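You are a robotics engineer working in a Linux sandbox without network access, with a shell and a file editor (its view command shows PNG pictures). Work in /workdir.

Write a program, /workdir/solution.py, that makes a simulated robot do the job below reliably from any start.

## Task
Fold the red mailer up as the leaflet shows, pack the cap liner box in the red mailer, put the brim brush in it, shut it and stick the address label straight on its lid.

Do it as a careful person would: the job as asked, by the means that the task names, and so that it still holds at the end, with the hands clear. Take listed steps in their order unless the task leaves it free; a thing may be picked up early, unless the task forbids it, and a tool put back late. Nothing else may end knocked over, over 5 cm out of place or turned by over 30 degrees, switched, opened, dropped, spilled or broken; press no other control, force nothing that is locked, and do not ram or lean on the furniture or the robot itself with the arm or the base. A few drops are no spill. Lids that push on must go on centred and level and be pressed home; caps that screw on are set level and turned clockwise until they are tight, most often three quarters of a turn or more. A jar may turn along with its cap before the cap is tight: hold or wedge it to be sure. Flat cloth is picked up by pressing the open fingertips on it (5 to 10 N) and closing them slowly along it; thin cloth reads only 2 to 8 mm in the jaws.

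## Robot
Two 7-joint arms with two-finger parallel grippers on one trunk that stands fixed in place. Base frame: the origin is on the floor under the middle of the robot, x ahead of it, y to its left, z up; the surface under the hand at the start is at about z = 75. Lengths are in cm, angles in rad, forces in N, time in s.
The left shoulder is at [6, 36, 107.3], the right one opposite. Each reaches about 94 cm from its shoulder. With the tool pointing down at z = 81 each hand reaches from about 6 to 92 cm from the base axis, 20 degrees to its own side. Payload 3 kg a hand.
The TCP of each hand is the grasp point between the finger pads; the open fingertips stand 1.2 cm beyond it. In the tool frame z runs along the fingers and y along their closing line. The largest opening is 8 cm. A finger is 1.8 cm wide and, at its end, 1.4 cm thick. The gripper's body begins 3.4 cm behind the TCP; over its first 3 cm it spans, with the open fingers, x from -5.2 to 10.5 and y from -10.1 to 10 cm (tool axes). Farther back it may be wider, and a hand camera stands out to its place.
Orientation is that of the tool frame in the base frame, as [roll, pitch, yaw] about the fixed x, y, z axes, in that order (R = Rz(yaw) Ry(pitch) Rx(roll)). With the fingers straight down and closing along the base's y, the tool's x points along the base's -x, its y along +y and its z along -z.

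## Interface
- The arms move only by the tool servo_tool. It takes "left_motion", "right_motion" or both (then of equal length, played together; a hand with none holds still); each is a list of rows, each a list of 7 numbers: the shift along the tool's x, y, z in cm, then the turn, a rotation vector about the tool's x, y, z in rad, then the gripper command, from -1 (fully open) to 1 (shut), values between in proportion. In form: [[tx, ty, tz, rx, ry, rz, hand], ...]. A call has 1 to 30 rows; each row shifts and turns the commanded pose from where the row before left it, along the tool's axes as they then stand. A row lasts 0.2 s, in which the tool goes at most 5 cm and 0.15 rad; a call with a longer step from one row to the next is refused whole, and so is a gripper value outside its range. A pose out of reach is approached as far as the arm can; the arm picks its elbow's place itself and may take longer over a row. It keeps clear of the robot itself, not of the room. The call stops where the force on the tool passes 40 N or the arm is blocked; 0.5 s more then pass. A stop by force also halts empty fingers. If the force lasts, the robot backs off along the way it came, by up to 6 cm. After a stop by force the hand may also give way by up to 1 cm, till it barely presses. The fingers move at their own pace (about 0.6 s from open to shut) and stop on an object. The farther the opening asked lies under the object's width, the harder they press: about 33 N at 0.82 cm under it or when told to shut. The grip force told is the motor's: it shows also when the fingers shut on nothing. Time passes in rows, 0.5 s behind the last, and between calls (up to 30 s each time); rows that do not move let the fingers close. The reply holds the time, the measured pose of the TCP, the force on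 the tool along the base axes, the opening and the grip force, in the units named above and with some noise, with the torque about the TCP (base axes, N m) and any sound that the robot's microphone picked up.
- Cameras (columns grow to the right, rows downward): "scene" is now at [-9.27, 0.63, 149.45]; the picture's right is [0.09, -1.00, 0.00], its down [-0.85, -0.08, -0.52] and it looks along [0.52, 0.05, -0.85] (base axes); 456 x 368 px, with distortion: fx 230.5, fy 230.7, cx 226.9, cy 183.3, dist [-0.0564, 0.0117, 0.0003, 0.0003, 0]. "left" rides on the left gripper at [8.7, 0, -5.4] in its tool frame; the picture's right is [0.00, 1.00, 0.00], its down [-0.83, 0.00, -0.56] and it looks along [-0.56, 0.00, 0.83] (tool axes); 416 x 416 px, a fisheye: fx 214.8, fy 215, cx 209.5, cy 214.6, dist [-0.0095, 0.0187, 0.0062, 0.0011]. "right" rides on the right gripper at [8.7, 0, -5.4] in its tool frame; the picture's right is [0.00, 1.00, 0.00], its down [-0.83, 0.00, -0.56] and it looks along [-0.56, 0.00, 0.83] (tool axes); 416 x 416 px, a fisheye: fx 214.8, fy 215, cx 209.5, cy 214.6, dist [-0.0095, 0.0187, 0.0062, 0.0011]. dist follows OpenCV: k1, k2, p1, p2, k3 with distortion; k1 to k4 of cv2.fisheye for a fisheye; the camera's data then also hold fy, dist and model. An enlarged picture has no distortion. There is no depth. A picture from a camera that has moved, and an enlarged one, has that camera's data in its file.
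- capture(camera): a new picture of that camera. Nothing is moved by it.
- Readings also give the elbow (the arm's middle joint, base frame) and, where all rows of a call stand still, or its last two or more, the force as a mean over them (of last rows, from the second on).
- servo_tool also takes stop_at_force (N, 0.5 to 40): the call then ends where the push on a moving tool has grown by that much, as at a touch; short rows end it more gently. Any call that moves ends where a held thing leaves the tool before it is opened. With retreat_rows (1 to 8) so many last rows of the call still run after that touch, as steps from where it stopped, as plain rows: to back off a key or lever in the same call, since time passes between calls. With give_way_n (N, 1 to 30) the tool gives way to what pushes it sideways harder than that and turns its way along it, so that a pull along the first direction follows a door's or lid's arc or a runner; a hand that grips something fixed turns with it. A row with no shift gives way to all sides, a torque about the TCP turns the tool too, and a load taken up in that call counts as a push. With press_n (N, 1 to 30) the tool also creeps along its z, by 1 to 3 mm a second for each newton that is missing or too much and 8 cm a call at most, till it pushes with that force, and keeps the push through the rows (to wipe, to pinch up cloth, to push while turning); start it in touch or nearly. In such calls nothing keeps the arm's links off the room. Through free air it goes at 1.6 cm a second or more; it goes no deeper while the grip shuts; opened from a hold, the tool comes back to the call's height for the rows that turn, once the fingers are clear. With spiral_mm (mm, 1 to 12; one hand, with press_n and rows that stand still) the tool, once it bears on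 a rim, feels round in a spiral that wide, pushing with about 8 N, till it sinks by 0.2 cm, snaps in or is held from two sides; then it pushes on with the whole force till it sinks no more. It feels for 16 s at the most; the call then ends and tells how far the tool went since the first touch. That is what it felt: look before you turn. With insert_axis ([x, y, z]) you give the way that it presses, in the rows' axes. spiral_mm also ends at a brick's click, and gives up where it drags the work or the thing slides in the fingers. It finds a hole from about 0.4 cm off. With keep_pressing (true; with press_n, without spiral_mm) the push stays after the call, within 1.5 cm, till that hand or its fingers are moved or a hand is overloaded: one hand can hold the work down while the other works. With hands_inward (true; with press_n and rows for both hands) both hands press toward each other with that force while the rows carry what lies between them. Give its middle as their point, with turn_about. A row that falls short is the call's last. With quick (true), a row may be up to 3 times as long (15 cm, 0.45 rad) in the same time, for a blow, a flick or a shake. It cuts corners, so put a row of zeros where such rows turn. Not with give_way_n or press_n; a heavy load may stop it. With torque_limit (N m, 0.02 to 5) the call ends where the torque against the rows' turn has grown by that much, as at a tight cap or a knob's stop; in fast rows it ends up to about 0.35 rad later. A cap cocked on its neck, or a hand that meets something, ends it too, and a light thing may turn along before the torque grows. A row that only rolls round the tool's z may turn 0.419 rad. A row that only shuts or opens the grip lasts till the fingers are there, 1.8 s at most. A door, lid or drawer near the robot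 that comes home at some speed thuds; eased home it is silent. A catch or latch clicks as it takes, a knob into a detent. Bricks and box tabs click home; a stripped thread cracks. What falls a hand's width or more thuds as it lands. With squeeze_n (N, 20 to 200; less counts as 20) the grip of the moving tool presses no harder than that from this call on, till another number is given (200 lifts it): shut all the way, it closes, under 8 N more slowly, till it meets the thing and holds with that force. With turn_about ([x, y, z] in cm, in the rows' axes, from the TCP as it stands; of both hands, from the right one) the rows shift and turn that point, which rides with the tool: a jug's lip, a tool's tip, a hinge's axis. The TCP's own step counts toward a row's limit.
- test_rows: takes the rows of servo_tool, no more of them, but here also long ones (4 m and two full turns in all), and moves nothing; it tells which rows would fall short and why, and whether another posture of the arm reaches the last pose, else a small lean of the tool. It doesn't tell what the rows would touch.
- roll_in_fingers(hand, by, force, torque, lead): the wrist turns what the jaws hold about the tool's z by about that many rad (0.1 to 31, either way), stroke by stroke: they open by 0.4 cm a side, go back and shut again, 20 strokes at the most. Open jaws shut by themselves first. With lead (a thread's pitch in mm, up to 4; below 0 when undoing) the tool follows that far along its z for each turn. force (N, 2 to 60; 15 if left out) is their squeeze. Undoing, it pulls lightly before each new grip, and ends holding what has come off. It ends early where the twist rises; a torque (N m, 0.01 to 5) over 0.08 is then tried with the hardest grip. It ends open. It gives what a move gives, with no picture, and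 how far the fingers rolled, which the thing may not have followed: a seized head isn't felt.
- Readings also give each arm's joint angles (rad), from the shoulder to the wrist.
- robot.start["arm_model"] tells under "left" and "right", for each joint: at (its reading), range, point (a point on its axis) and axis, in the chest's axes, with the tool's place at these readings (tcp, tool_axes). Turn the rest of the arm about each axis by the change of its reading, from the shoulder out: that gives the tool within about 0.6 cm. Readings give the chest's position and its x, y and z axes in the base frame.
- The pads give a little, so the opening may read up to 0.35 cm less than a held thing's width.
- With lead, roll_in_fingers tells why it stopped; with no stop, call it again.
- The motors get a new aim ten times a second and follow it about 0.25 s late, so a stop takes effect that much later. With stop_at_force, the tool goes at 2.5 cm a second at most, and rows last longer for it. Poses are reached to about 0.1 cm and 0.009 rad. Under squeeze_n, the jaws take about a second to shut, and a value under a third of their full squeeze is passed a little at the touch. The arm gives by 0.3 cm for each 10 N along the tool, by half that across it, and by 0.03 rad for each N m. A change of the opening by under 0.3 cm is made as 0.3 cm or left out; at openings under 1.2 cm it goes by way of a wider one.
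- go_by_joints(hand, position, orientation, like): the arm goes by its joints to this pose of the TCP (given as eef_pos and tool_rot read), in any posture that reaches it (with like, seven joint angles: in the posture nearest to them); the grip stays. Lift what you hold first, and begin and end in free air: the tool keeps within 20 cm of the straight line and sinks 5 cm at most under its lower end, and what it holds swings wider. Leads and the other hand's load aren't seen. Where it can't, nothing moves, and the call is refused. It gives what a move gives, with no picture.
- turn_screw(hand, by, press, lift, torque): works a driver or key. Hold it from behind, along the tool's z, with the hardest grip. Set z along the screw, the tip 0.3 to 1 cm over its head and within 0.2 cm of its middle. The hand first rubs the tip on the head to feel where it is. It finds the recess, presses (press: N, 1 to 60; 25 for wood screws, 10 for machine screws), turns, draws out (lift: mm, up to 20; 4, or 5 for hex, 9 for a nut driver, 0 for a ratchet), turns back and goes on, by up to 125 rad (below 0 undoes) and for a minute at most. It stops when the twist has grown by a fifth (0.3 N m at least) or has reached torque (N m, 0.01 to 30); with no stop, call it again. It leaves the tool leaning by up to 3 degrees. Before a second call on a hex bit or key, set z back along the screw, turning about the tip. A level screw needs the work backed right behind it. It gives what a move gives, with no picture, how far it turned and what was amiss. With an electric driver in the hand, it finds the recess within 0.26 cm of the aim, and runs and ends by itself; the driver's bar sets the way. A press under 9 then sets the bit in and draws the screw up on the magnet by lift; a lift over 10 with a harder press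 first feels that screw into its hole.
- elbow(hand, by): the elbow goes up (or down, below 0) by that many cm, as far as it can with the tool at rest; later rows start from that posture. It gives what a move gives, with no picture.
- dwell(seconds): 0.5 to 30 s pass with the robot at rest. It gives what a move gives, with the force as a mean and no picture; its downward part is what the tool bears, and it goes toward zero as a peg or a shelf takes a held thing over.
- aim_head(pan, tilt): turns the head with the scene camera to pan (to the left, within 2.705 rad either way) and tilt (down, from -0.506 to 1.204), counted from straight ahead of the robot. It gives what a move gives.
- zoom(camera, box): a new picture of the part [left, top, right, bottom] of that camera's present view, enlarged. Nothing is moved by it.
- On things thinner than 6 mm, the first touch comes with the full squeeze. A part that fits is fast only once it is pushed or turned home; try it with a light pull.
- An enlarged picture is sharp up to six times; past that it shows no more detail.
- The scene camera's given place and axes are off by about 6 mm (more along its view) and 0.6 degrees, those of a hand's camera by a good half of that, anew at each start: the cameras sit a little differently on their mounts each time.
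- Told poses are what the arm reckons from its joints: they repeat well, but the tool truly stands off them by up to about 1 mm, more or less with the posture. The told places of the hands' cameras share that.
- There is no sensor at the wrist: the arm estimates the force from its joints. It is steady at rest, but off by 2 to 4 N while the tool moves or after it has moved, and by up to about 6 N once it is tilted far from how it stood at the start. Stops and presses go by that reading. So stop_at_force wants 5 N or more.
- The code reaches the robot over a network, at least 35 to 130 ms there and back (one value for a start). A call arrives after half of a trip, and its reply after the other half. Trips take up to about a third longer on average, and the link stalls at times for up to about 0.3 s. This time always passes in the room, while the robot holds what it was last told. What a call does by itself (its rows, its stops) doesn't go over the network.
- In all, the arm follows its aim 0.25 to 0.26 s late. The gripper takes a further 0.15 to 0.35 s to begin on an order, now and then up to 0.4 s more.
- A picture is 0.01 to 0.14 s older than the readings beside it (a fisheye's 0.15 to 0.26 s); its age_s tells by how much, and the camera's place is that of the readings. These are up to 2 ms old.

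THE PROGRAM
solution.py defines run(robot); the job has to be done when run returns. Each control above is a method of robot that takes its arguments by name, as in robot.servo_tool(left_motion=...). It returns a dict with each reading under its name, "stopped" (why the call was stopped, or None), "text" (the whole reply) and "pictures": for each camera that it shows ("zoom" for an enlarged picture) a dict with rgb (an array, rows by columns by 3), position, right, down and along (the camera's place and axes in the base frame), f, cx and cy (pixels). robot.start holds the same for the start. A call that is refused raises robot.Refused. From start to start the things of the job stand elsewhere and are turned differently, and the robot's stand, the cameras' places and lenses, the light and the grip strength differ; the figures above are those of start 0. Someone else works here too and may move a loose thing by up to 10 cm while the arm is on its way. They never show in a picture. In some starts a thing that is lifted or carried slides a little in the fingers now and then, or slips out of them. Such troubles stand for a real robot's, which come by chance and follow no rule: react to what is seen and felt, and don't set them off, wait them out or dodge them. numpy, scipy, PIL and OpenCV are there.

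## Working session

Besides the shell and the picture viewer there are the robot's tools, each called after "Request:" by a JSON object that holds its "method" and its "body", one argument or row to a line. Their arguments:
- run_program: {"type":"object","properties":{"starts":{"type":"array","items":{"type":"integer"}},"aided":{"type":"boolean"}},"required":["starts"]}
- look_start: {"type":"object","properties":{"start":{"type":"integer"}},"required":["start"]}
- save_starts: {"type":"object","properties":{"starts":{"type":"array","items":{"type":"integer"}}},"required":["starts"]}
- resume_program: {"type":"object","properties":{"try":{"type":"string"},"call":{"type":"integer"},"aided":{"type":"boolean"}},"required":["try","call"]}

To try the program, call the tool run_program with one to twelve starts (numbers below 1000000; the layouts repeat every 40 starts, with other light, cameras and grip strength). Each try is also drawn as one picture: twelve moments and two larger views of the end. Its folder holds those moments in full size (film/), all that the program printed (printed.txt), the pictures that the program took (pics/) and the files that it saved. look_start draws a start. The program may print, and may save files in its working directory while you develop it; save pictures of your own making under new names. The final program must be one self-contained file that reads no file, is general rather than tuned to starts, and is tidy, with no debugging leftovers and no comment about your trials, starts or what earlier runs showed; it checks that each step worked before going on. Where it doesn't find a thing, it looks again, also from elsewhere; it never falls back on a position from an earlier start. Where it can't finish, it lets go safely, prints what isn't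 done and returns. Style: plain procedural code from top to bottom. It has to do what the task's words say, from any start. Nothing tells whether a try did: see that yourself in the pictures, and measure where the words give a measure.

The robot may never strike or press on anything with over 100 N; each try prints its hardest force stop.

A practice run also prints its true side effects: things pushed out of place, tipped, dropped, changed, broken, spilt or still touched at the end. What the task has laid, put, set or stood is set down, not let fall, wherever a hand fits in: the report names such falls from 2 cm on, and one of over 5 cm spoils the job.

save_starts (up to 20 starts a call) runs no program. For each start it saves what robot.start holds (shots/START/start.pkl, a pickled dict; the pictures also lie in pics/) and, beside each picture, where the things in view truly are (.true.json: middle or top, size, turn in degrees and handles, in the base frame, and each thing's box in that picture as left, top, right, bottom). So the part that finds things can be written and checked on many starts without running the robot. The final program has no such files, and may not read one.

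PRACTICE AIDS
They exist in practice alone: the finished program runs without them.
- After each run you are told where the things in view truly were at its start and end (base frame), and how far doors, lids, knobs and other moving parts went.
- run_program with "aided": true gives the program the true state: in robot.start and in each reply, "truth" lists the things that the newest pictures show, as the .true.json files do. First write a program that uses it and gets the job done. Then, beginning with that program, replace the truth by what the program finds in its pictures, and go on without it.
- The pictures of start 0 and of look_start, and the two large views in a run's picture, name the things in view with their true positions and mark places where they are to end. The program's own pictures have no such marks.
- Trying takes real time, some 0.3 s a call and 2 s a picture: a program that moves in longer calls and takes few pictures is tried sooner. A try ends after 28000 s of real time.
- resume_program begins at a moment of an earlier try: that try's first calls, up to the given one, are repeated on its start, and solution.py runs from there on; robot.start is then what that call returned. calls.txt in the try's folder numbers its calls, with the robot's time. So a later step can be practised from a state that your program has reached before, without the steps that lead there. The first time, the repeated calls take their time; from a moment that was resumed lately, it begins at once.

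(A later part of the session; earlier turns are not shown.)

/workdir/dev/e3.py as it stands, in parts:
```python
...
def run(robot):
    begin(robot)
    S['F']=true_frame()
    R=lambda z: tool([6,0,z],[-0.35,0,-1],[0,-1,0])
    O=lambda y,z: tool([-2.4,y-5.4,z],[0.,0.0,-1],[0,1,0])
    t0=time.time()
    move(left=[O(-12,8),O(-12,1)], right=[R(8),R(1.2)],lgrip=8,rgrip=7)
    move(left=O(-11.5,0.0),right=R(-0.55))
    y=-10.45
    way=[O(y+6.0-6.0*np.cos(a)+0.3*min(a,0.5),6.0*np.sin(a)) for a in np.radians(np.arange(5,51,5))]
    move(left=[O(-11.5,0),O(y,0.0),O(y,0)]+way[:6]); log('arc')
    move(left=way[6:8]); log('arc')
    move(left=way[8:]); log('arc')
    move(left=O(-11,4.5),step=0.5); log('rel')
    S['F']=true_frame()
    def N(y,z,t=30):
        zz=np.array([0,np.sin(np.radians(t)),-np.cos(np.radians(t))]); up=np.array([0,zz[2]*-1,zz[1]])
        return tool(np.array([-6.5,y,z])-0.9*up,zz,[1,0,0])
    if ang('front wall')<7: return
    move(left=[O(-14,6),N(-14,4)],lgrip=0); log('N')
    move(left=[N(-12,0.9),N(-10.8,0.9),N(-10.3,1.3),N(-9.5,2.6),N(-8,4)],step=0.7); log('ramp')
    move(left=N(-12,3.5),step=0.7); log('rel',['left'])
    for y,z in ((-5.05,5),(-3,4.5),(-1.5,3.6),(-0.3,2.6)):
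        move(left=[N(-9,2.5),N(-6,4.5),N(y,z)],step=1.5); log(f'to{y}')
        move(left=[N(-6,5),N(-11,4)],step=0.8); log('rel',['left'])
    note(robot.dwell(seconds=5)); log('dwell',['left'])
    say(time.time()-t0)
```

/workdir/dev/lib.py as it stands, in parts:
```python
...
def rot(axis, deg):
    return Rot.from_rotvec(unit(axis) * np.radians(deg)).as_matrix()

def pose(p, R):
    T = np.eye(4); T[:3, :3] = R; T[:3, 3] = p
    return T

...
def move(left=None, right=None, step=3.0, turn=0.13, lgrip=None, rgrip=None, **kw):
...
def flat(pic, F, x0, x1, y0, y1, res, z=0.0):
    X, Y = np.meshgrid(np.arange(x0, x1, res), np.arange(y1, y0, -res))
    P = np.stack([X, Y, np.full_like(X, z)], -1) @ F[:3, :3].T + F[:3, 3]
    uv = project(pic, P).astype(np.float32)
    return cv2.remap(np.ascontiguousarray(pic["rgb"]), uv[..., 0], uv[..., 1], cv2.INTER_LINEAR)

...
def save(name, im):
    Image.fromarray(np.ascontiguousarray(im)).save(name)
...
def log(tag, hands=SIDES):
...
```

```bash
cd /workdir; cat dev/geo.py; cat dev/dry.py; ls tries 2>/dev/null | tail; ls shots/12 shots/12/pics
```

```text
from lib import *
import pickle
AM=pickle.load(open('/workdir/shots/0/start.pkl','rb'))['arm_model']
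CH=np.array([0,0,107.3])
def rodr(a,t):
    K=np.array([[0,-a[2],a[1]],[a[2],0,-a[0]],[-a[1],a[0],0]]); return np.eye(3)+np.sin(t)*K+(1-np.cos(t))*K@K
def fk(h,q):
    m=AM[h]; R=np.eye(3); t=np.zeros(3); P=[];A=[]
    for i in range(7):
        a=unit(m['axis'][i]); p=np.array(m['point'][i])+CH
        P.append(R@p+t); A.append(R@a)
        Q=rodr(a,q[i]-m['at'][i]); t=t+R@(p-Q@p); R=R@Q
    Ra=np.array(m['tool_axes']).T
    return pose(R@(np.array(m['tcp'])+CH)+t,R@Ra),np.array(P),np.array(A)
def ik(h,T,q0=None,it=120):
    m=AM[h]; lim=np.array(m['range']); q=np.array(m['at'] if q0 is None else q0,float)
    for k in range(it):
        X,P,A=fk(h,q)
        e=np.r_[(T[:3,3]-X[:3,3])/50,Rot.from_matrix(T[:3,:3]@X[:3,:3].T).as_rotvec()]
        if np.linalg.norm(e)<2e-4: break
        J=np.vstack([np.cross(A,X[:3,3]-P).T/50,A.T]); n=np.linalg.norm(e)
        if n>0.15: e*=0.15/n
        free=np.ones(7)
        for _ in range(2):
            Jf=J*free; dq=Jf.T@np.linalg.solve(Jf@Jf.T+1e-4*np.eye(6),e)
            bad=((q+dq<lim[:,0])|(q+dq>lim[:,1]))
            if not bad.any(): break
            free[bad]=0
        q=np.clip(q+dq,lim[:,0],lim[:,1])
    X=fk(h,q)[0]
    return q,gap(X,T)
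def spheres(h,q,w):
    """hand, wrist and forearm as spheres: (centre, radius, part)"""
    T,P,A=fk(h,q); out=[]
    def tl(p,r,n): out.append((*(T@[*p,1])[:3],r,n))
    for s in (-1,1):
        for x in (-0.3,0.3):
            for z,y in ((0.55,0.7),(-0.2,0.7),(-1.2,1.3),(-2.2,1.9),(-3,1.9)): tl((x,s*(w/2+y),z),0.68,0)
    for y in np.linspace(-8.6,8.6,9):
        for x in (-0.5,0.5): tl((x,y,-5.0),1.6,1)
        for x in (-1,1): tl((x,y*0.95,-7.2),2.1,1); tl((x,y*0.9,-9.0),2.1,1)
    tl((9.4,0,-6.4),2.1,2)
    for s in np.linspace(0,1,4): tl((3+5*s,0,-10+2.5*s),0.8,2)
    for z in (-12.5,-14.5): tl((0,0,z),4.5,3)
    sg=1
    tl((5.0,5.0*(-1 if h=='right' else 1),-14.3),2.6,3)
    for z,r in ((-18,4.8),(-21,5),(-25,4.4)): tl((0,0,z),r,4)
    W=P[5]; a6=A[5]*(1 if h=='right' else -1); a5=unit(P[3]-W)
    mid=(T@[0,0,-20.7,1])[:3]
    out.append((*((W+mid)/2),5.2,4))
    for s,r in ((0,5.2),(4,5),(9,4.8)): out.append((*(W+a6*s),r,5))
    for s in (6,12,18): out.append((*(W+a5*s+a6*8),4.2,5))
    for s in (22,28,34): out.append((*(W+a5*s+a6*1),6,5))
    return np.array(out)
def apart(a,b):
    d=np.linalg.norm(a[:,None,:3]-b[None,:,:3],axis=2)-a[:,None,3]-b[None,:,3]
    i,j=np.unravel_index(d.argmin(),d.shape); return d[i,j],int(a[i,4]),int(b[j,4])
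"""kinematic dry run: reach and clearance only"""
import sys,os,json,glob,importlib.util
from geo import *
import lib
class Dry:
    class Refused(Exception): pass
    def __init__(s,n,fake=None):
        s.start=pickle.load(open(f'/workdir/shots/{n}/start.pkl','rb')); d={}
        for f in glob.glob(f'/workdir/shots/{n}/pics/*.true.json'):
            for t in json.load(open(f))['things']: d[t['name']]=t
        for t in d.values():
            if 'now' in t: t['now']=30
        s.truth=list(d.values()); s.start['truth']=s.truth
        s.q={h:np.array(s.start[h+'_joint angles']) for h in SIDES}; s.T={h:fk(h,s.q[h])[0] for h in SIDES}; s.w={h:8 for h in SIDES}; s.t=0; s.n=0
    def reply(s):
        r={'stopped':None,'time':round(s.t,1),'text':'','truth':s.truth}
        for h in SIDES:
            r[h+'_eef_pos']=s.T[h][:3,3].tolist(); r[h+'_tool_rot']=Rot.from_matrix(s.T[h][:3,:3]).as_euler('xyz').tolist(); r[h+'_wrist_force']=[0,0,0]; r[h+'_width']=s.w[h]
        return r
    def servo_tool(s,left_motion=None,right_motion=None,**kw):
        M={'left':left_motion,'right':right_motion}; s.n+=1; worst=(99,); lo=(99,); miss=(0,); 
        for i in range(len(left_motion or right_motion)):
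            for h,m in M.items():
                if m:
                    r=m[i]; s.T[h]=s.T[h]@pose(r[:3],Rot.from_rotvec(r[3:6]).as_matrix()); s.w[h]=(1-r[6])*4
                    s.q[h],e=ik(h,s.T[h],s.q[h]); miss=max(miss,(round(e[0]+e[1]*20,2),h,i))
            sp={h:spheres(h,s.q[h],s.w[h]) for h in SIDES}
            worst=min(worst,apart(sp['left'],sp['right'])+(i,)); s.t+=0.2
            for h in SIDES:
                b=sp[h][sp[h][:,4]>0]; k=(b[:,2]-b[:,3]).argmin(); lo=min(lo,(round(b[k,2]-b[k,3]-75,1),h,int(b[k,4]),i))
        s.t+=0.6
        print(f'call {s.n}: apart {worst[0]:.1f}{worst[1:]} low {lo}', 'MISS '+str(miss) if miss[0]>0.1 else '')
        return s.reply()
    def dwell(s,seconds): s.t+=seconds; return s.reply()
    def go_by_joints(s,hand,position,orientation,like=None):
        s.T[hand]=pose(position,Rot.from_euler('xyz',orientation).as_matrix()); s.q[hand],e=ik(hand,s.T[hand],like if like else s.q[hand],400); print('jump',e); return s.reply()
if __name__=='__main__':
    sp=importlib.util.spec_from_file_location('sol','/workdir/solution.py'); m=importlib.util.module_from_spec(sp); sp.loader.exec_module(m)
    m.say=lambda *a: None; m.shot=lambda *a,**k: None
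    m.log=lambda tag,*a: print('   --',tag)
    m.run(Dry(int(sys.argv[1])))
shots/12:
pics
start.pkl

shots/12/pics:
000_left.json
000_left.png
000_left.true.json
000_right.json
000_right.png
000_right.true.json
000_scene.json
000_scene.png
000_scene.true.json
```

```bash
cd /workdir; ls runs; cat dev/mk; ls runs/$(ls runs | tail -1); cat runs/$(ls runs | tail -1)/log.txt; cat runs/$(ls runs | tail -1)/calls.txt | cut -c1-300; cat shots/12/pics/000_scene.true.json | head -c 6000
```

```text
003_start0
004_start0
005_start0
006_start12
007_start12
008_start12
009_start12
010_start12
011_start12
012_start12
013_start12
014_start12
015_start12
016_start12
017_start12
018_start12
#!/bin/bash
cd /workdir/dev; cat lib.py "$@" > ../solution.py; python3 -m py_compile ../solution.py
calls.txt
film
film.png
log.txt
pics
printed.txt
solution.py
  stopped: stopped in row 1 (right hand): the force on the tool passed its limit at 40 N (the readings are from after the stop); the commanded pose is now the measured one
[arc] t=7.5 L tip[-2.38, -14.93, 2.98] f[1.1, 0.1, 0.6] w8.0 R tip[5.86, 0.04, 0.62] f[1.2, 0.4, 0.7] w7.02 @[55.1, 14.2, 75.1] -93.0 t0 F=1
[arc] t=8.5 L tip[-2.41, -14.29, 3.82] f[0.8, 0.3, -0.3] w8.0 R tip[5.86, 0.04, 0.62] f[1.2, -0.1, 1.2] w6.99 @[55.1, 14.2, 75.1] -93.0 t0 F=1
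[arc] t=9.5 L tip[-2.32, -13.62, 4.6] f[0.8, -0.3, 0.2] w8.0 R tip[5.86, 0.05, 0.62] f[1.3, 0.1, 1.0] w7.02 @[55.1, 14.2, 75.1] -93.0 t0 F=1
[rel] t=11.3 L tip[-2.37, -16.35, 4.45] f[-0.2, 1.6, 0.3] w8.0 R tip[5.86, 0.05, 0.62] f[1.4, 0.1, 1.1] w7.02 @[55.1, 14.2, 75.1] -93.0 t0 F=1
1 4.2 s servo_tool
2 5.1 s servo_tool
3 7.5 s servo_tool
4 8.5 s servo_tool
5 9.5 s servo_tool
6 11.3 s servo_tool
{"time_s": 0.0, "things": [{"name": "red mailer", "centre": [54.5, 14.4, 75.1], "size": [16.6, 9.8, 0.3], "yaw": -91.0, "tilt": 0, "foot_top_z": [75.0, 75.3], "box": [153, 188, 193, 209]}, {"name": "cap liner box", "centre": [55.7, -20.3, 76.6], "size": [10.5, 4.5, 1.7], "yaw": -74.0, "tilt": 0, "foot_top_z": [75.8, 77.5], "box": [238, 179, 264, 195]}, {"name": "red mailer inside", "top": [54.9, 14.4, 75.3], "size": [12.2, 7.1], "yaw": -91.0}, {"name": "brim brush", "centre": [48.5, -22.3, 76.7], "size": [9.0, 3.2, 1.8], "yaw": -74.0, "tilt": 0, "foot_top_z": [75.8, 77.6], "box": [249, 193, 269, 204]}, {"name": "address label", "centre": [66.3, -17.4, 83.3], "size": [6.0, 8.5, 0.0], "yaw": -74.0, "tilt": 0, "foot_top_z": [83.2, 83.4], "box": [232, 153, 251, 168]}, {"name": "label feeder", "centre": [70.2, -16.3, 79.5], "size": [12.0, 11.8, 7.5], "yaw": -74.0, "tilt": 0, "foot_top_z": [75.8, 83.3], "box": [222, 145, 254, 176]}, {"name": "parcel board", "centre": [61.0, -18.8, 75.4], "size": [15.0, 33.0, 0.8], "yaw": -74.0, "tilt": 0, "foot_top_z": [75.0, 75.8], "box": [218, 162, 277, 212]}, {"name": "red mailer left front ear", "centre": [46.9, 24.7, 75.1], "handles": [[47.3, 26.2, 75.1]], "moves": "turns", "axis": [1.0, -0.02, 0.0], "pivot": [46.7, 22.6, 75.1], "now": -0.0, "shut_open": [90.0, 0.0], "box": [142, 208, 154, 220]}, {"name": "red mailer front wall", "centre": [46.6,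 14.6, 75.1], "moves": "turns", "axis": [0.02, 1.0, 0.0], "pivot": [49.6, 14.5, 75.1], "now": 0.0, "shut_open": [90.0, 0.0], "box": [153, 205, 192, 221]}, {"name": "cap brush", "centre": [70.9, -42.8, 76.6], "size": [17.5, 3.8, 3.2], "yaw": -62.0, "tilt": 0, "foot_top_z": [75.0, 78.2], "box": [275, 151, 301, 167]}, {"name": "red mailer left outer wall", "centre": [54.8, 25.8, 75.1], "moves": "turns", "axis": [1.0, -0.02, 0.0], "pivot": [54.7, 22.7, 75.1], "now": -0.0, "shut_open": [90.0, 0.0], "box": [139, 190, 156, 209]}, {"name": "red mailer left wall top", "centre": [54.8, 29.2, 75.1], "moves": "turns", "axis": [1.0, -0.02, 0.0], "pivot": [54.8, 28.8, 75.1], "now": -0.0, "shut_open": [90.0, 0.0], "box": [138, 192, 142, 209]}, {"name": "red mailer left inner wall", "centre": [54.9, 32.5, 75.1], "handles": [[55.0, 34.7, 75.1]], "moves": "turns", "axis": [1.0, -0.02, 0.0], "pivot": [54.8, 29.5, 75.1], "now": -0.0, "shut_open": [90.0, 0.0], "box": [124, 192, 141, 209]}, {"name": "red mailer left back ear", "centre": [62.5, 24.4, 75.1], "handles": [[62.2, 25.9, 75.1]], "moves": "turns", "axis": [1.0, -0.02, 0.0], "pivot": [62.7, 22.2, 75.1], "now": 0.0, "shut_open": [90.0, 0.0], "box": [147, 181, 158, 191]}, {"name": "red mailer right front ear", "centre": [46.5, 4.4, 75.1], "handles": [[46.8, 2.9, 75.1]], "moves": "turns", "axis": [-1.0, 0.02, 0.0], "pivot": [46.3, 6.6, 75.1], "now": -0.0, "shut_open": [90.0, 0.0], "box": [192, 205, 203, 216]}, {"name": "red mailer back wall", "centre": [62.5, 14.2, 75.1], "moves": "turns", "axis": [-0.02, -1.0, 0.0], "pivot": [59.4, 14.3, 75.1], "now": -0.0, "shut_open": [90.0, 0.0], "box": [157, 178, 192, 190]}]}
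```

View /workdir/dev/ortho.png

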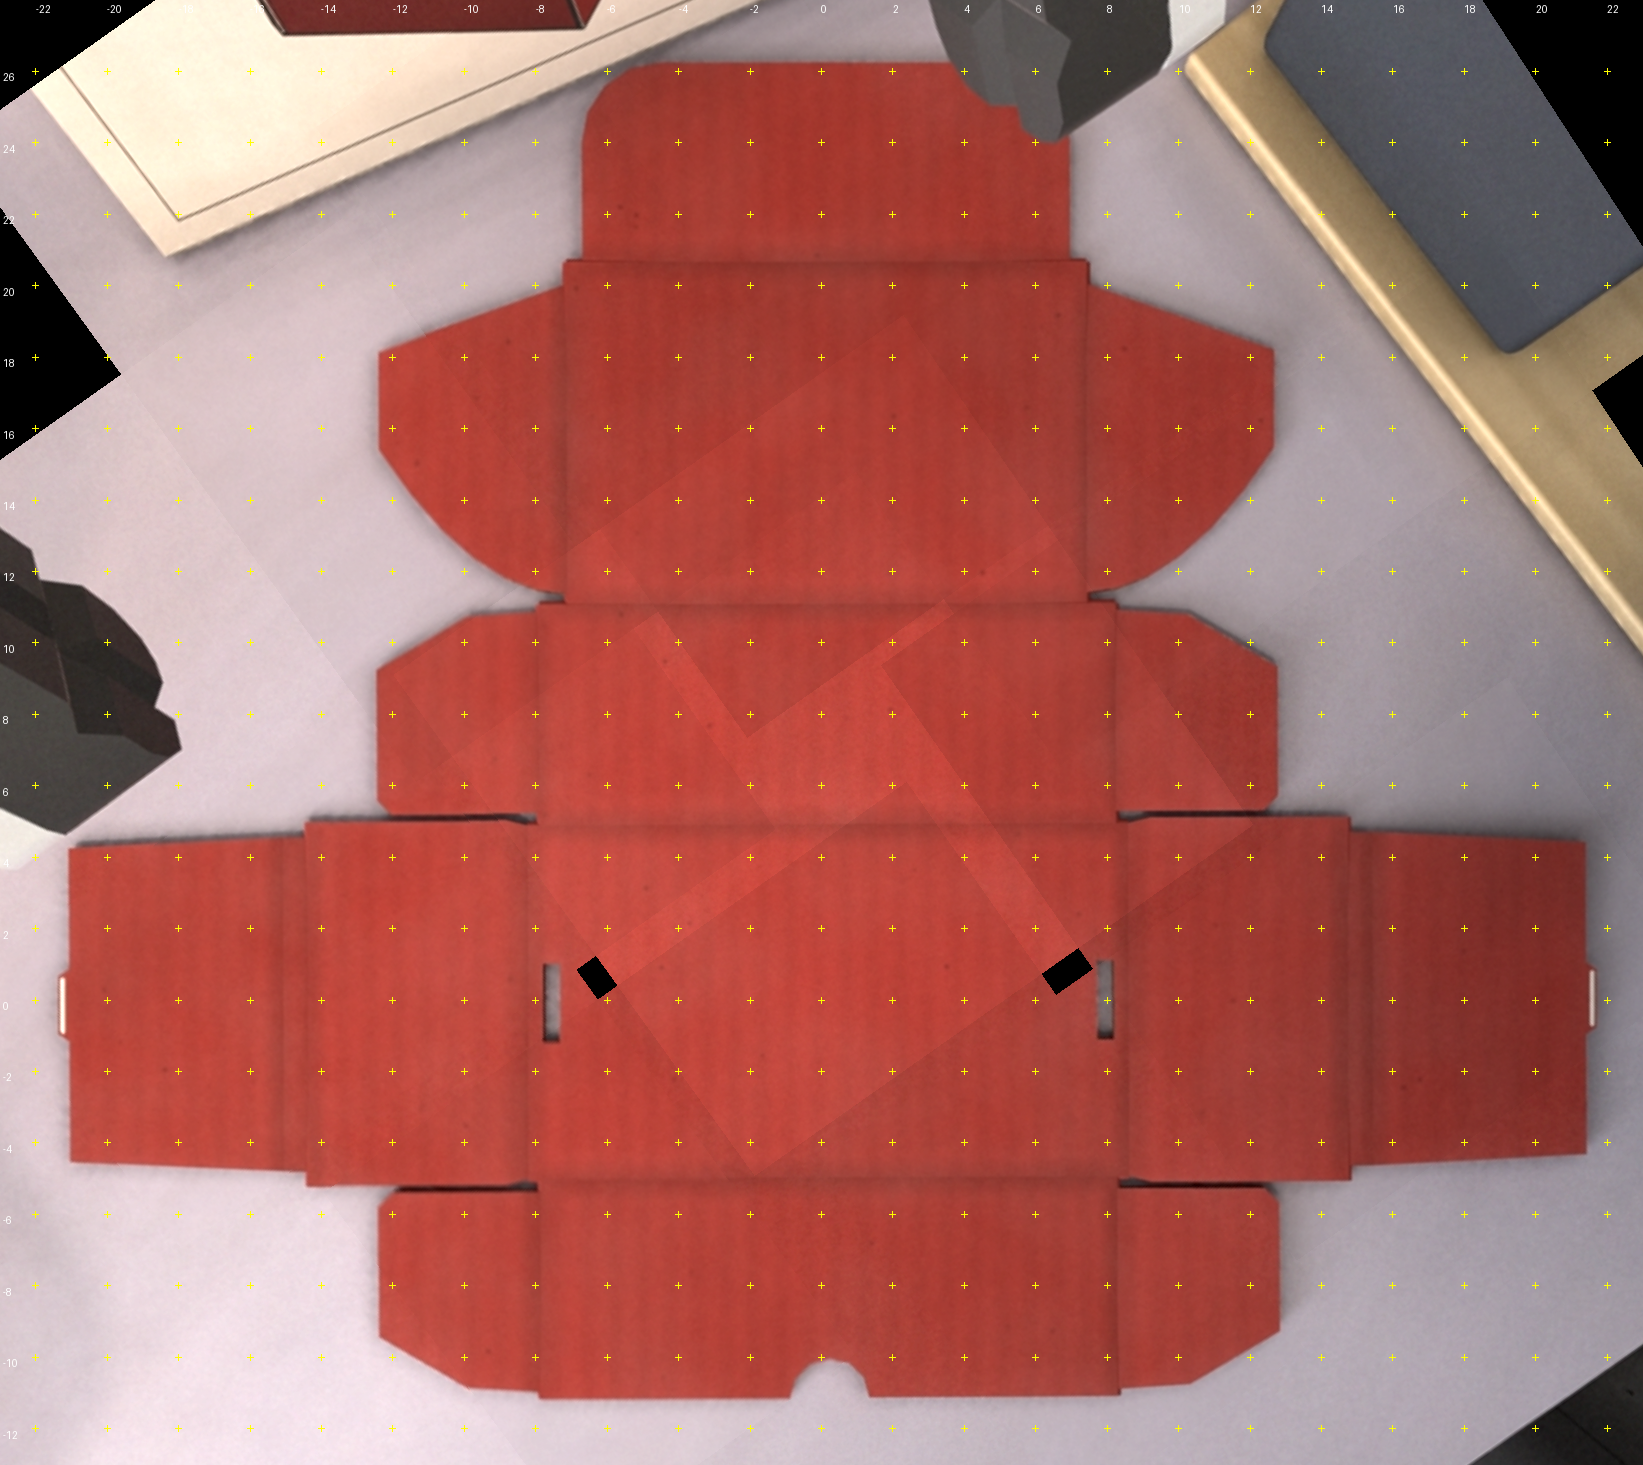

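View /workdir/dev/lay0.png

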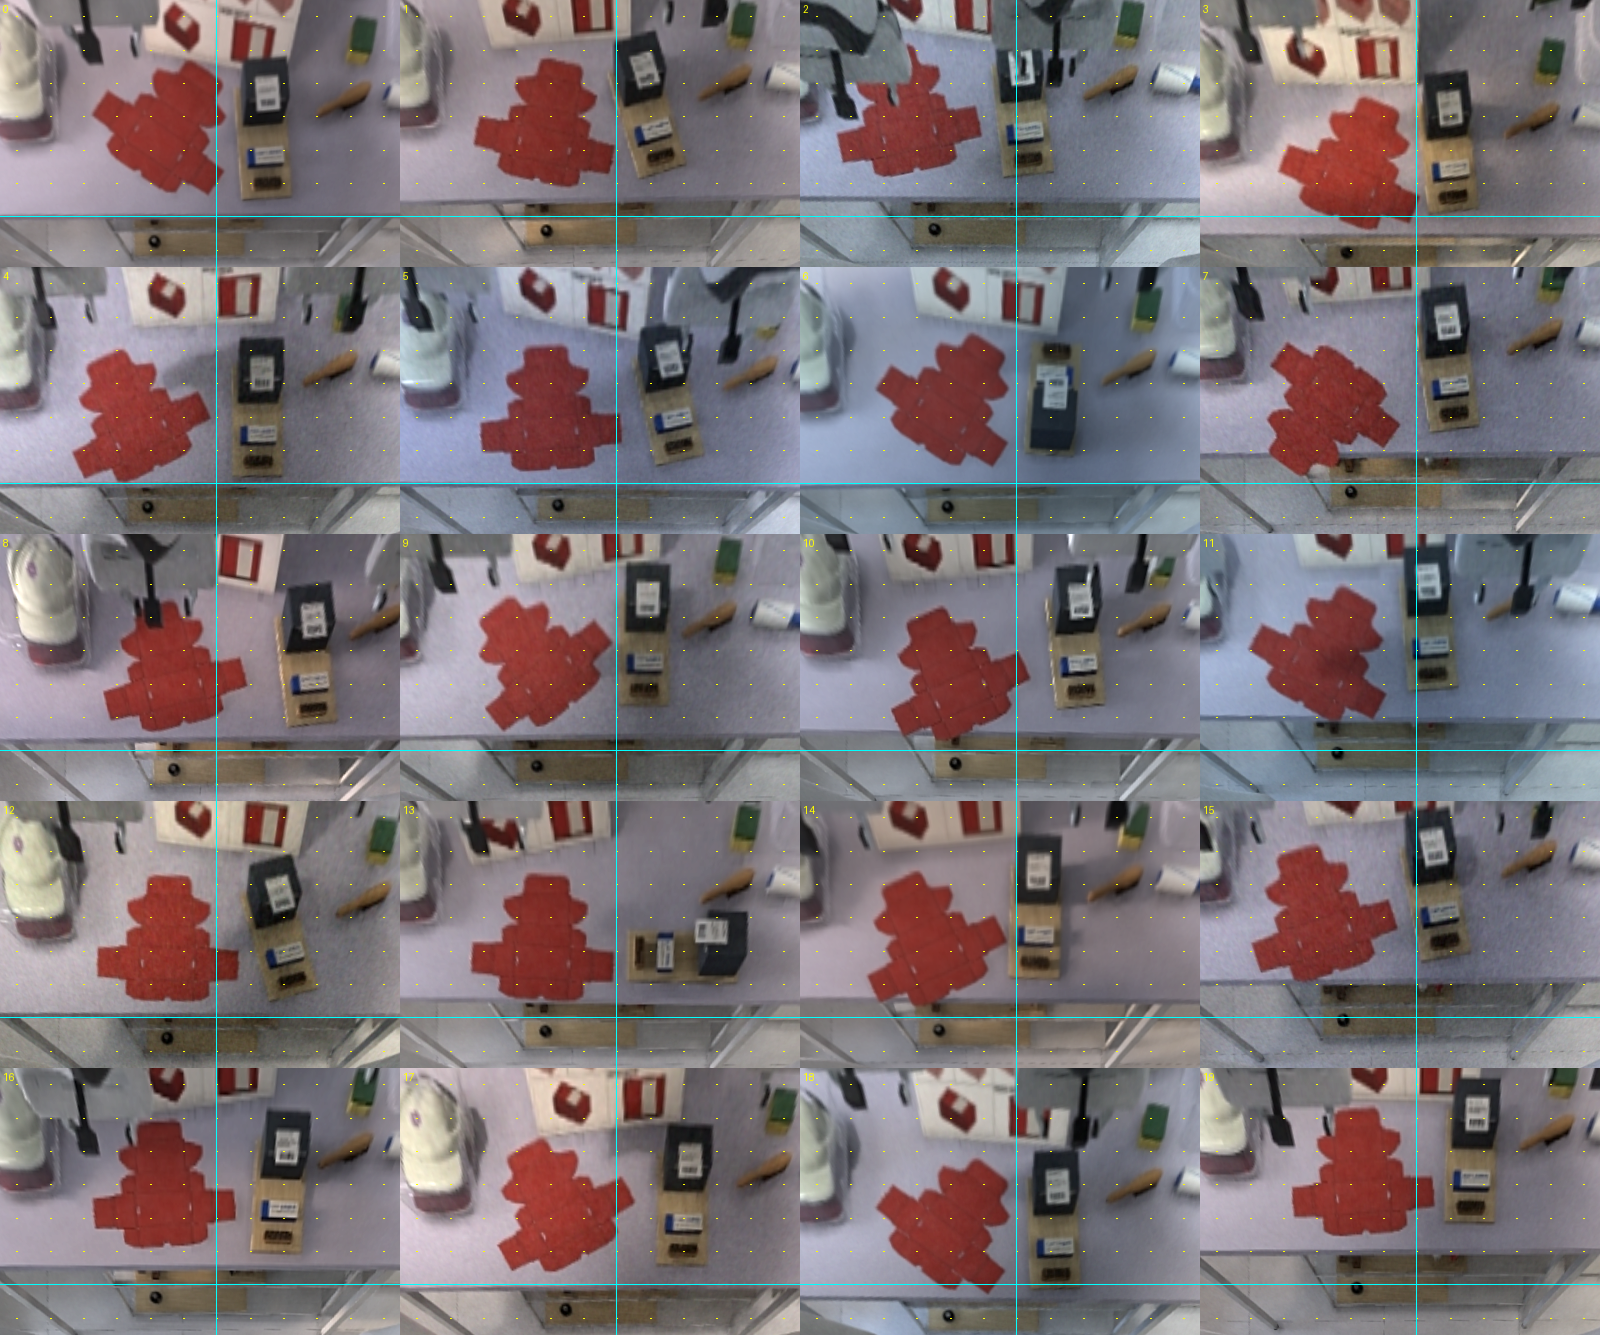

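```bash
cd /workdir/dev; python3 - <<'E'
s=open('e3.py').read()
s=s.replace("move(left=O(-11.5,0.0),right=R(-0.55))","move(left=O(-11.5,0.0),right=R(-0.45),step=0.25); log('hold')")
open('e3.py','w').write(s)
E
./mk e3.py; python3 dry.py 12
```

```text
call 1: apart 3.9(4, 5, 17) low (np.float64(3.2), 'right', 2, 17) 
call 2: apart 3.7(4, 5, 6) low (np.float64(1.6), 'right', 2, 6) 
   -- hold
call 3: apart 3.3(4, 5, 8) low (np.float64(1.6), 'right', 2, 0) 
   -- arc
call 4: apart 3.3(4, 5, 1) low (np.float64(1.6), 'right', 2, 0) 
   -- arc
call 5: apart 3.3(4, 5, 0) low (np.float64(1.6), 'right', 2, 0) 
   -- arc
call 6: apart 3.3(4, 5, 0) low (np.float64(1.6), 'right', 2, 0) 
   -- rel
call 7: apart 3.1(1, 5, 6) low (np.float64(1.6), 'right', 2, 0) 
   -- N
call 8: apart 2.9(1, 1, 14) low (np.float64(1.6), 'right', 2, 0) 
   -- ramp
call 9: apart 3.3(1, 1, 0) low (np.float64(1.6), 'right', 2, 0) 
   -- rel
call 10: apart 2.3(1, 1, 6) low (np.float64(1.6), 'right', 2, 0) 
   -- to-5.05
call 11: apart 2.4(1, 1, 0) low (np.float64(1.6), 'right', 2, 0) 
   -- rel
call 12: apart 2.1(1, 1, 5) low (np.float64(1.6), 'right', 2, 0) 
   -- to-3
call 13: apart 2.1(1, 1, 0) low (np.float64(1.6), 'right', 2, 0) 
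   -- rel
call 14: apart 1.9(1, 1, 8) low (np.float64(1.6), 'right', 2, 0) 
   -- to-1.5
call 15: apart 2.0(1, 1, 0) low (np.float64(1.6), 'right', 2, 0) 
   -- rel
call 16: apart 1.9(1, 1, 9) low (np.float64(1.6), 'right', 2, 0) 
   -- to-0.3
call 17: apart 1.9(1, 1, 1) low (np.float64(1.6), 'right', 2, 0) 
   -- rel
   -- dwell
```

Request:
{"method": "run_program", "body": {
  "starts": [12],
  "aided": true
}}

```text
start 12: the program ran to its end; ended at 12 s after 6 calls; force stops 0; side effects: parcel is still touched; picture: runs/019_start12/film.png
truly, at the start (base frame, cm): red mailer middle [54.5, 14.4, 75.1], turned -91.0 degrees; cap liner box middle [55.7, -20.3, 76.6], turned -74.0 degrees; red mailer inside top [54.9, 14.4, 75.3], turned -91.0 degrees; brim brush middle [48.5, -22.3, 76.7], turned -74.0 degrees; address label middle [66.3, -17.4, 83.3], turned -74.0 degrees; label feeder middle [70.2, -16.3, 79.5], turned -74.0 degrees; parcel board middle [61.0, -18.8, 75.4], turned -74.0 degrees; red mailer left front ear middle [46.9, 24.7, 75.1], turned to -0.0 degrees (shut 90.0, open 0.0); red mailer front wall middle [46.6, 14.6, 75.1], turned to 0.0 degrees (shut 90.0, open 0.0); cap brush middle [70.9, -42.8, 76.6], turned -62.0 degrees; red mailer left outer wall middle [54.8, 25.8, 75.1], turned to -0.0 degrees (shut 90.0, open 0.0); red mailer left wall top middle [54.8, 29.2, 75.1], turned to -0.0 degrees (shut 90.0, open 0.0); red mailer left inner wall middle [54.9, 32.5, 75.1], turned to -0.0 degrees (shut 90.0, open 0.0); red mailer left back ear middle [62.5, 24.4, 75.1], turned to 0.0 degrees (shut 90.0, open 0.0); red mailer right front ear middle [46.5, 4.4, 75.1], turned to -0.0 degrees (shut 90.0, open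 0.0); red mailer back wall middle [62.5, 14.2, 75.1], turned to -0.0 degrees (shut 90.0, open 0.0)
truly, at the end (base frame, cm): red mailer middle [54.9, 14.4, 75.1], turned -92.0 degrees; cap liner box middle [55.7, -20.3, 76.6], turned -74.0 degrees; red mailer inside top [55.3, 14.3, 75.3], turned -92.0 degrees; brim brush middle [48.5, -22.3, 76.7], turned -74.0 degrees; address label middle [66.3, -17.4, 83.3], turned -74.0 degrees; red mailer right outer wall middle [54.4, 3.0, 75.2], turned to 0.0 degrees (shut 90.0, open 0.0); red mailer right wall top middle [54.3, -0.4, 75.2], turned to -0.0 degrees (shut 90.0, open 0.0); red mailer right back ear middle [62.3, 3.9, 75.2], turned to 0.1 degrees (shut 90.0, open 0.0); red mailer right front ear middle [46.7, 4.6, 75.2], turned to 0.0 degrees (shut 90.0, open 0.0); red mailer front wall middle [47.0, 14.7, 75.2], turned to 0.1 degrees (shut 90.0, open 0.0); red mailer back wall middle [62.8, 14.0, 75.2], turned to 0.0 degrees (shut 90.0, open 0.0); red mailer right inner wall middle [54.2, -3.7, 75.2], turned to -0.0 degrees (shut 90.0, open 0.0); red mailer left front ear middle [47.5, 24.8, 75.2], turned to 0.0 degrees (shut 90.0, open 0.0); red mailer right lid wing middle [70.2, 4.3, 75.2], turned to 0.0 degrees (shut 90.0, open 0.0); red mailer lid middle [70.6, 13.7, 75.2], turned to -0.0 degrees (shut 90.0, open 0.0); red mailer left outer wall middle [55.3, 25.8, 75.2], turned to 0.0 degrees (shut 90.0, open 0.0)
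truly, parts that move: red mailer left front ear turns from 90 (shut) to 0 (open) degrees: -0 at the start, -0 to -0 on the way, 0 at the end; red mailer front wall turns from 90 (shut) to 0 (open) degrees: 0 at the start, 0 to 0.1 on the way, 0.1 at the end; red mailer left outer wall turns from 90 (shut) to 0 (open) degrees: -0 at the start, -0 to -0 on the way, 0 at the end; red mailer left wall top turns from 90 (shut) to 0 (open) degrees: -0 at the start, -0 to -0 on the way, -0 at the end; red mailer left inner wall turns from 90 (shut) to 0 (open) degrees: -0 at the start, -0 to -0 on the way, -0 at the end; red mailer left back ear turns from 90 (shut) to 0 (open) degrees: 0 at the start, 0 to 0 on the way, 0 at the end; red mailer right front ear turns from 90 (shut) to 0 (open) degrees: -0 at the start, -0 to -0 on the way, 0 at the end; red mailer back wall turns from 90 (shut) to 0 (open) degrees: -0 at the start, -0 to -0 on the way, 0 at the end
```

```bash
/workdir/last
```

```text
/workdir/runs/019_start12
[hold] t=6.3 L tip[-2.43, -16.92, 0.08] f[1.3, -0.3, 0.7] w8.0 R tip[5.9, 0.05, 0.59] f[4.4, -1.8, 18.5] w7.02 @[54.5, 14.4, 75.1] -91.0 t0 
[arc] t=8.7 L tip[-2.38, -14.96, 3.11] f[0.5, 1.3, 0.1] w8.0 R tip[5.92, 0.24, 0.56] f[3.2, -0.2, 17.3] w6.97 @[54.9, 14.4, 75.1] -92.0 t0 
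[arc] t=9.7 L tip[-2.43, -14.35, 3.96] f[-0.1, -0.4, 0.4] w8.0 R tip[5.92, 0.24, 0.56] f[2.9, 0.4, 16.4] w6.97 @[54.9, 14.4, 75.1] -92.0 t0 
[arc] t=10.6 L tip[-2.42, -13.61, 4.69] f[0.2, -0.8, 0.2] w8.0 R tip[5.92, 0.24, 0.56] f[3.4, -0.2, 17.3] w6.97 @[54.9, 14.4, 75.1] -92.0 t0 
[rel] t=12.4 L tip[-2.41, -16.4, 4.52] f[0.8, 0.7, 0.2] w8.0 R tip[5.92, 0.23, 0.56] f[3.4, -0.0, 17.0] w6.97 @[54.9, 14.4, 75.1] -92.0 t0 
03:43:24
```

```bash
cd /workdir/dev; cat > survey.py <<'E'
from lib import *
import pickle,json,glob
def things(n):
    d={}
    for f in glob.glob(f'/workdir/shots/{n}/pics/*.true.json'):
        for t in json.load(open(f))['things']: d[t['name']]=t
    return d
def corners(t):
    c=np.array(t['centre'][:2]); a=np.radians(t['yaw']); u=np.array([np.cos(a),np.sin(a)]); v=np.array([-u[1],u[0]])
    return np.array([c+u*t['size'][0]/2*i+v*t['size'][1]/2*j for i,j in ((1,1),(1,-1),(-1,-1),(-1,1))])
if __name__=='__main__':
  names=set()
  for n in range(40):
    st=pickle.load(open(f'/workdir/shots/{n}/start.pkl','rb')); d=things(n); names|=set(d)
    im=flat(st['pictures']['scene'],pose([0,0,75],np.eye(3)),25,60,-60,-35,0.25).astype(float).mean(2)
    p=np.median(im,0); g=np.abs(np.convolve(p,[1,1,0,-1,-1],'same')); g[:4]=0; g[-4:]=0
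    k=np.where(g>0.35*g.max())[0].max(); k=k-4+g[k-4:k+1].argmax()
    b=corners(d['parcel board']); m=d['red mailer']; f=corners(d['label feeder'])
    o=np.argsort(-b[:,1])[:2]; 
    cap=[t for k2,t in d.items() if 'cap' in k2 and 'brush' not in k2 and 'liner' not in k2]
    print(n,'edge %.1f'%(25+k*.25),'m',m['centre'][:2],m['yaw'],'board left',np.round(b[o][np.argsort(b[o][:,0])]).tolist(),'feed x>%.0f y<%.0f'%(f[:,0].min(),f[:,1].max()),[(t['name'],t['centre']) for t in cap][:1])
  print([x for x in names if 'mailer' not in x])
E
python3 survey.py
```

```text
Traceback (most recent call last):
  File "/workdir/dev/survey.py", line 18, in <module>
    b=corners(d['parcel board']); m=d['red mailer']; f=corners(d['label feeder'])
              ~^^^^^^^^^^^^^^^^
KeyError: 'parcel board'
```

View /workdir/dev/lay1.png

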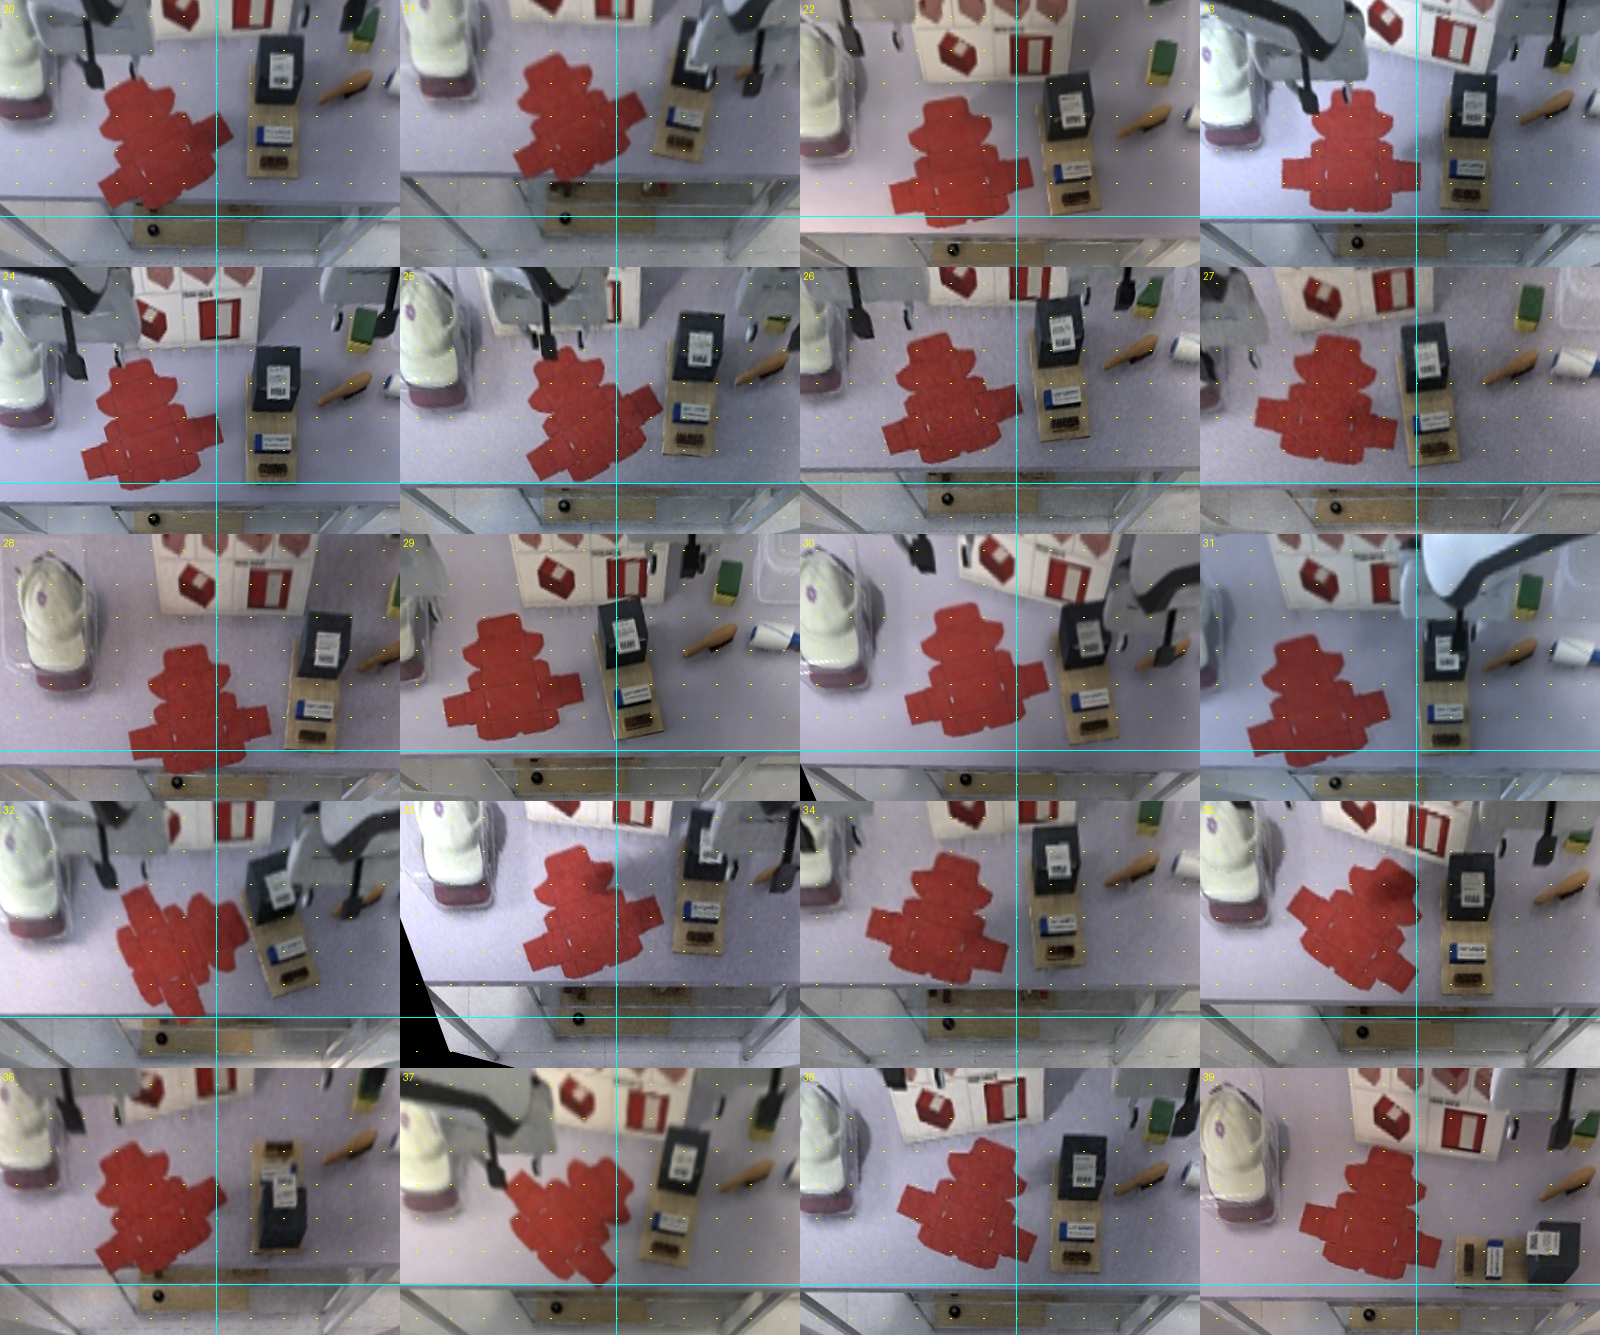

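```bash
cd /workdir/dev; python3 - <<'E'
s=open('survey.py').read()
s=s.replace("b=corners(d['parcel board']);","l=d['cap liner box']; a=np.radians(l['yaw']); d['parcel board']=dict(centre=[l['centre'][0]-5.5*np.sin(a),l['centre'][1]+5.5*np.cos(a)],size=[15,33],yaw=l['yaw']); b=corners(d['parcel board']);")
s=s.replace(",[(t['name'],t['centre']) for t in cap][:1])",")")
open('survey.py','w').write(s)
E
python3 survey.py; python3 - <<'E'
import sys; sys.path.insert(0,'/workdir/dev')
from lib import *
import pickle
st=pickle.load(open('/workdir/shots/12/start.pkl','rb'))
F=pose([0,0,75],rot([0,0,1],-90))
im=flat(st['pictures']['scene'],F,-60,40,20,70,0.1).copy()
for x in range(20,70,5): cv2.line(im,(0,(70-x)*10),(30,(70-x)*10),(255,255,0)); cv2.putText(im,str(x),(32,(70-x)*10),0,0.4,(255,255,0))
save('/workdir/m.png',im)
E
```

```text
0 edge 41.2 m [61.0, 16.4] -125.0 board left [[44.0, -9.0], [77.0, -6.0]] feed x>64 y<-8Traceback (most recent call last):
  File "/workdir/dev/survey.py", line 18, in <module>
    l=d['cap liner box']; a=np.radians(l['yaw']); d['parcel board']=dict(centre=[l['centre'][0]-5.5*np.sin(a),l['centre'][1]+5.5*np.cos(a)],size=[15,33],yaw=l['yaw']); b=corners(d['parcel board']); m=d['red mailer']; f=corners(d['label feeder'])
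                                                                                                                                                                                                                                   ~^^^^^^^^^^^^^^^^
KeyError: 'label feeder'
```

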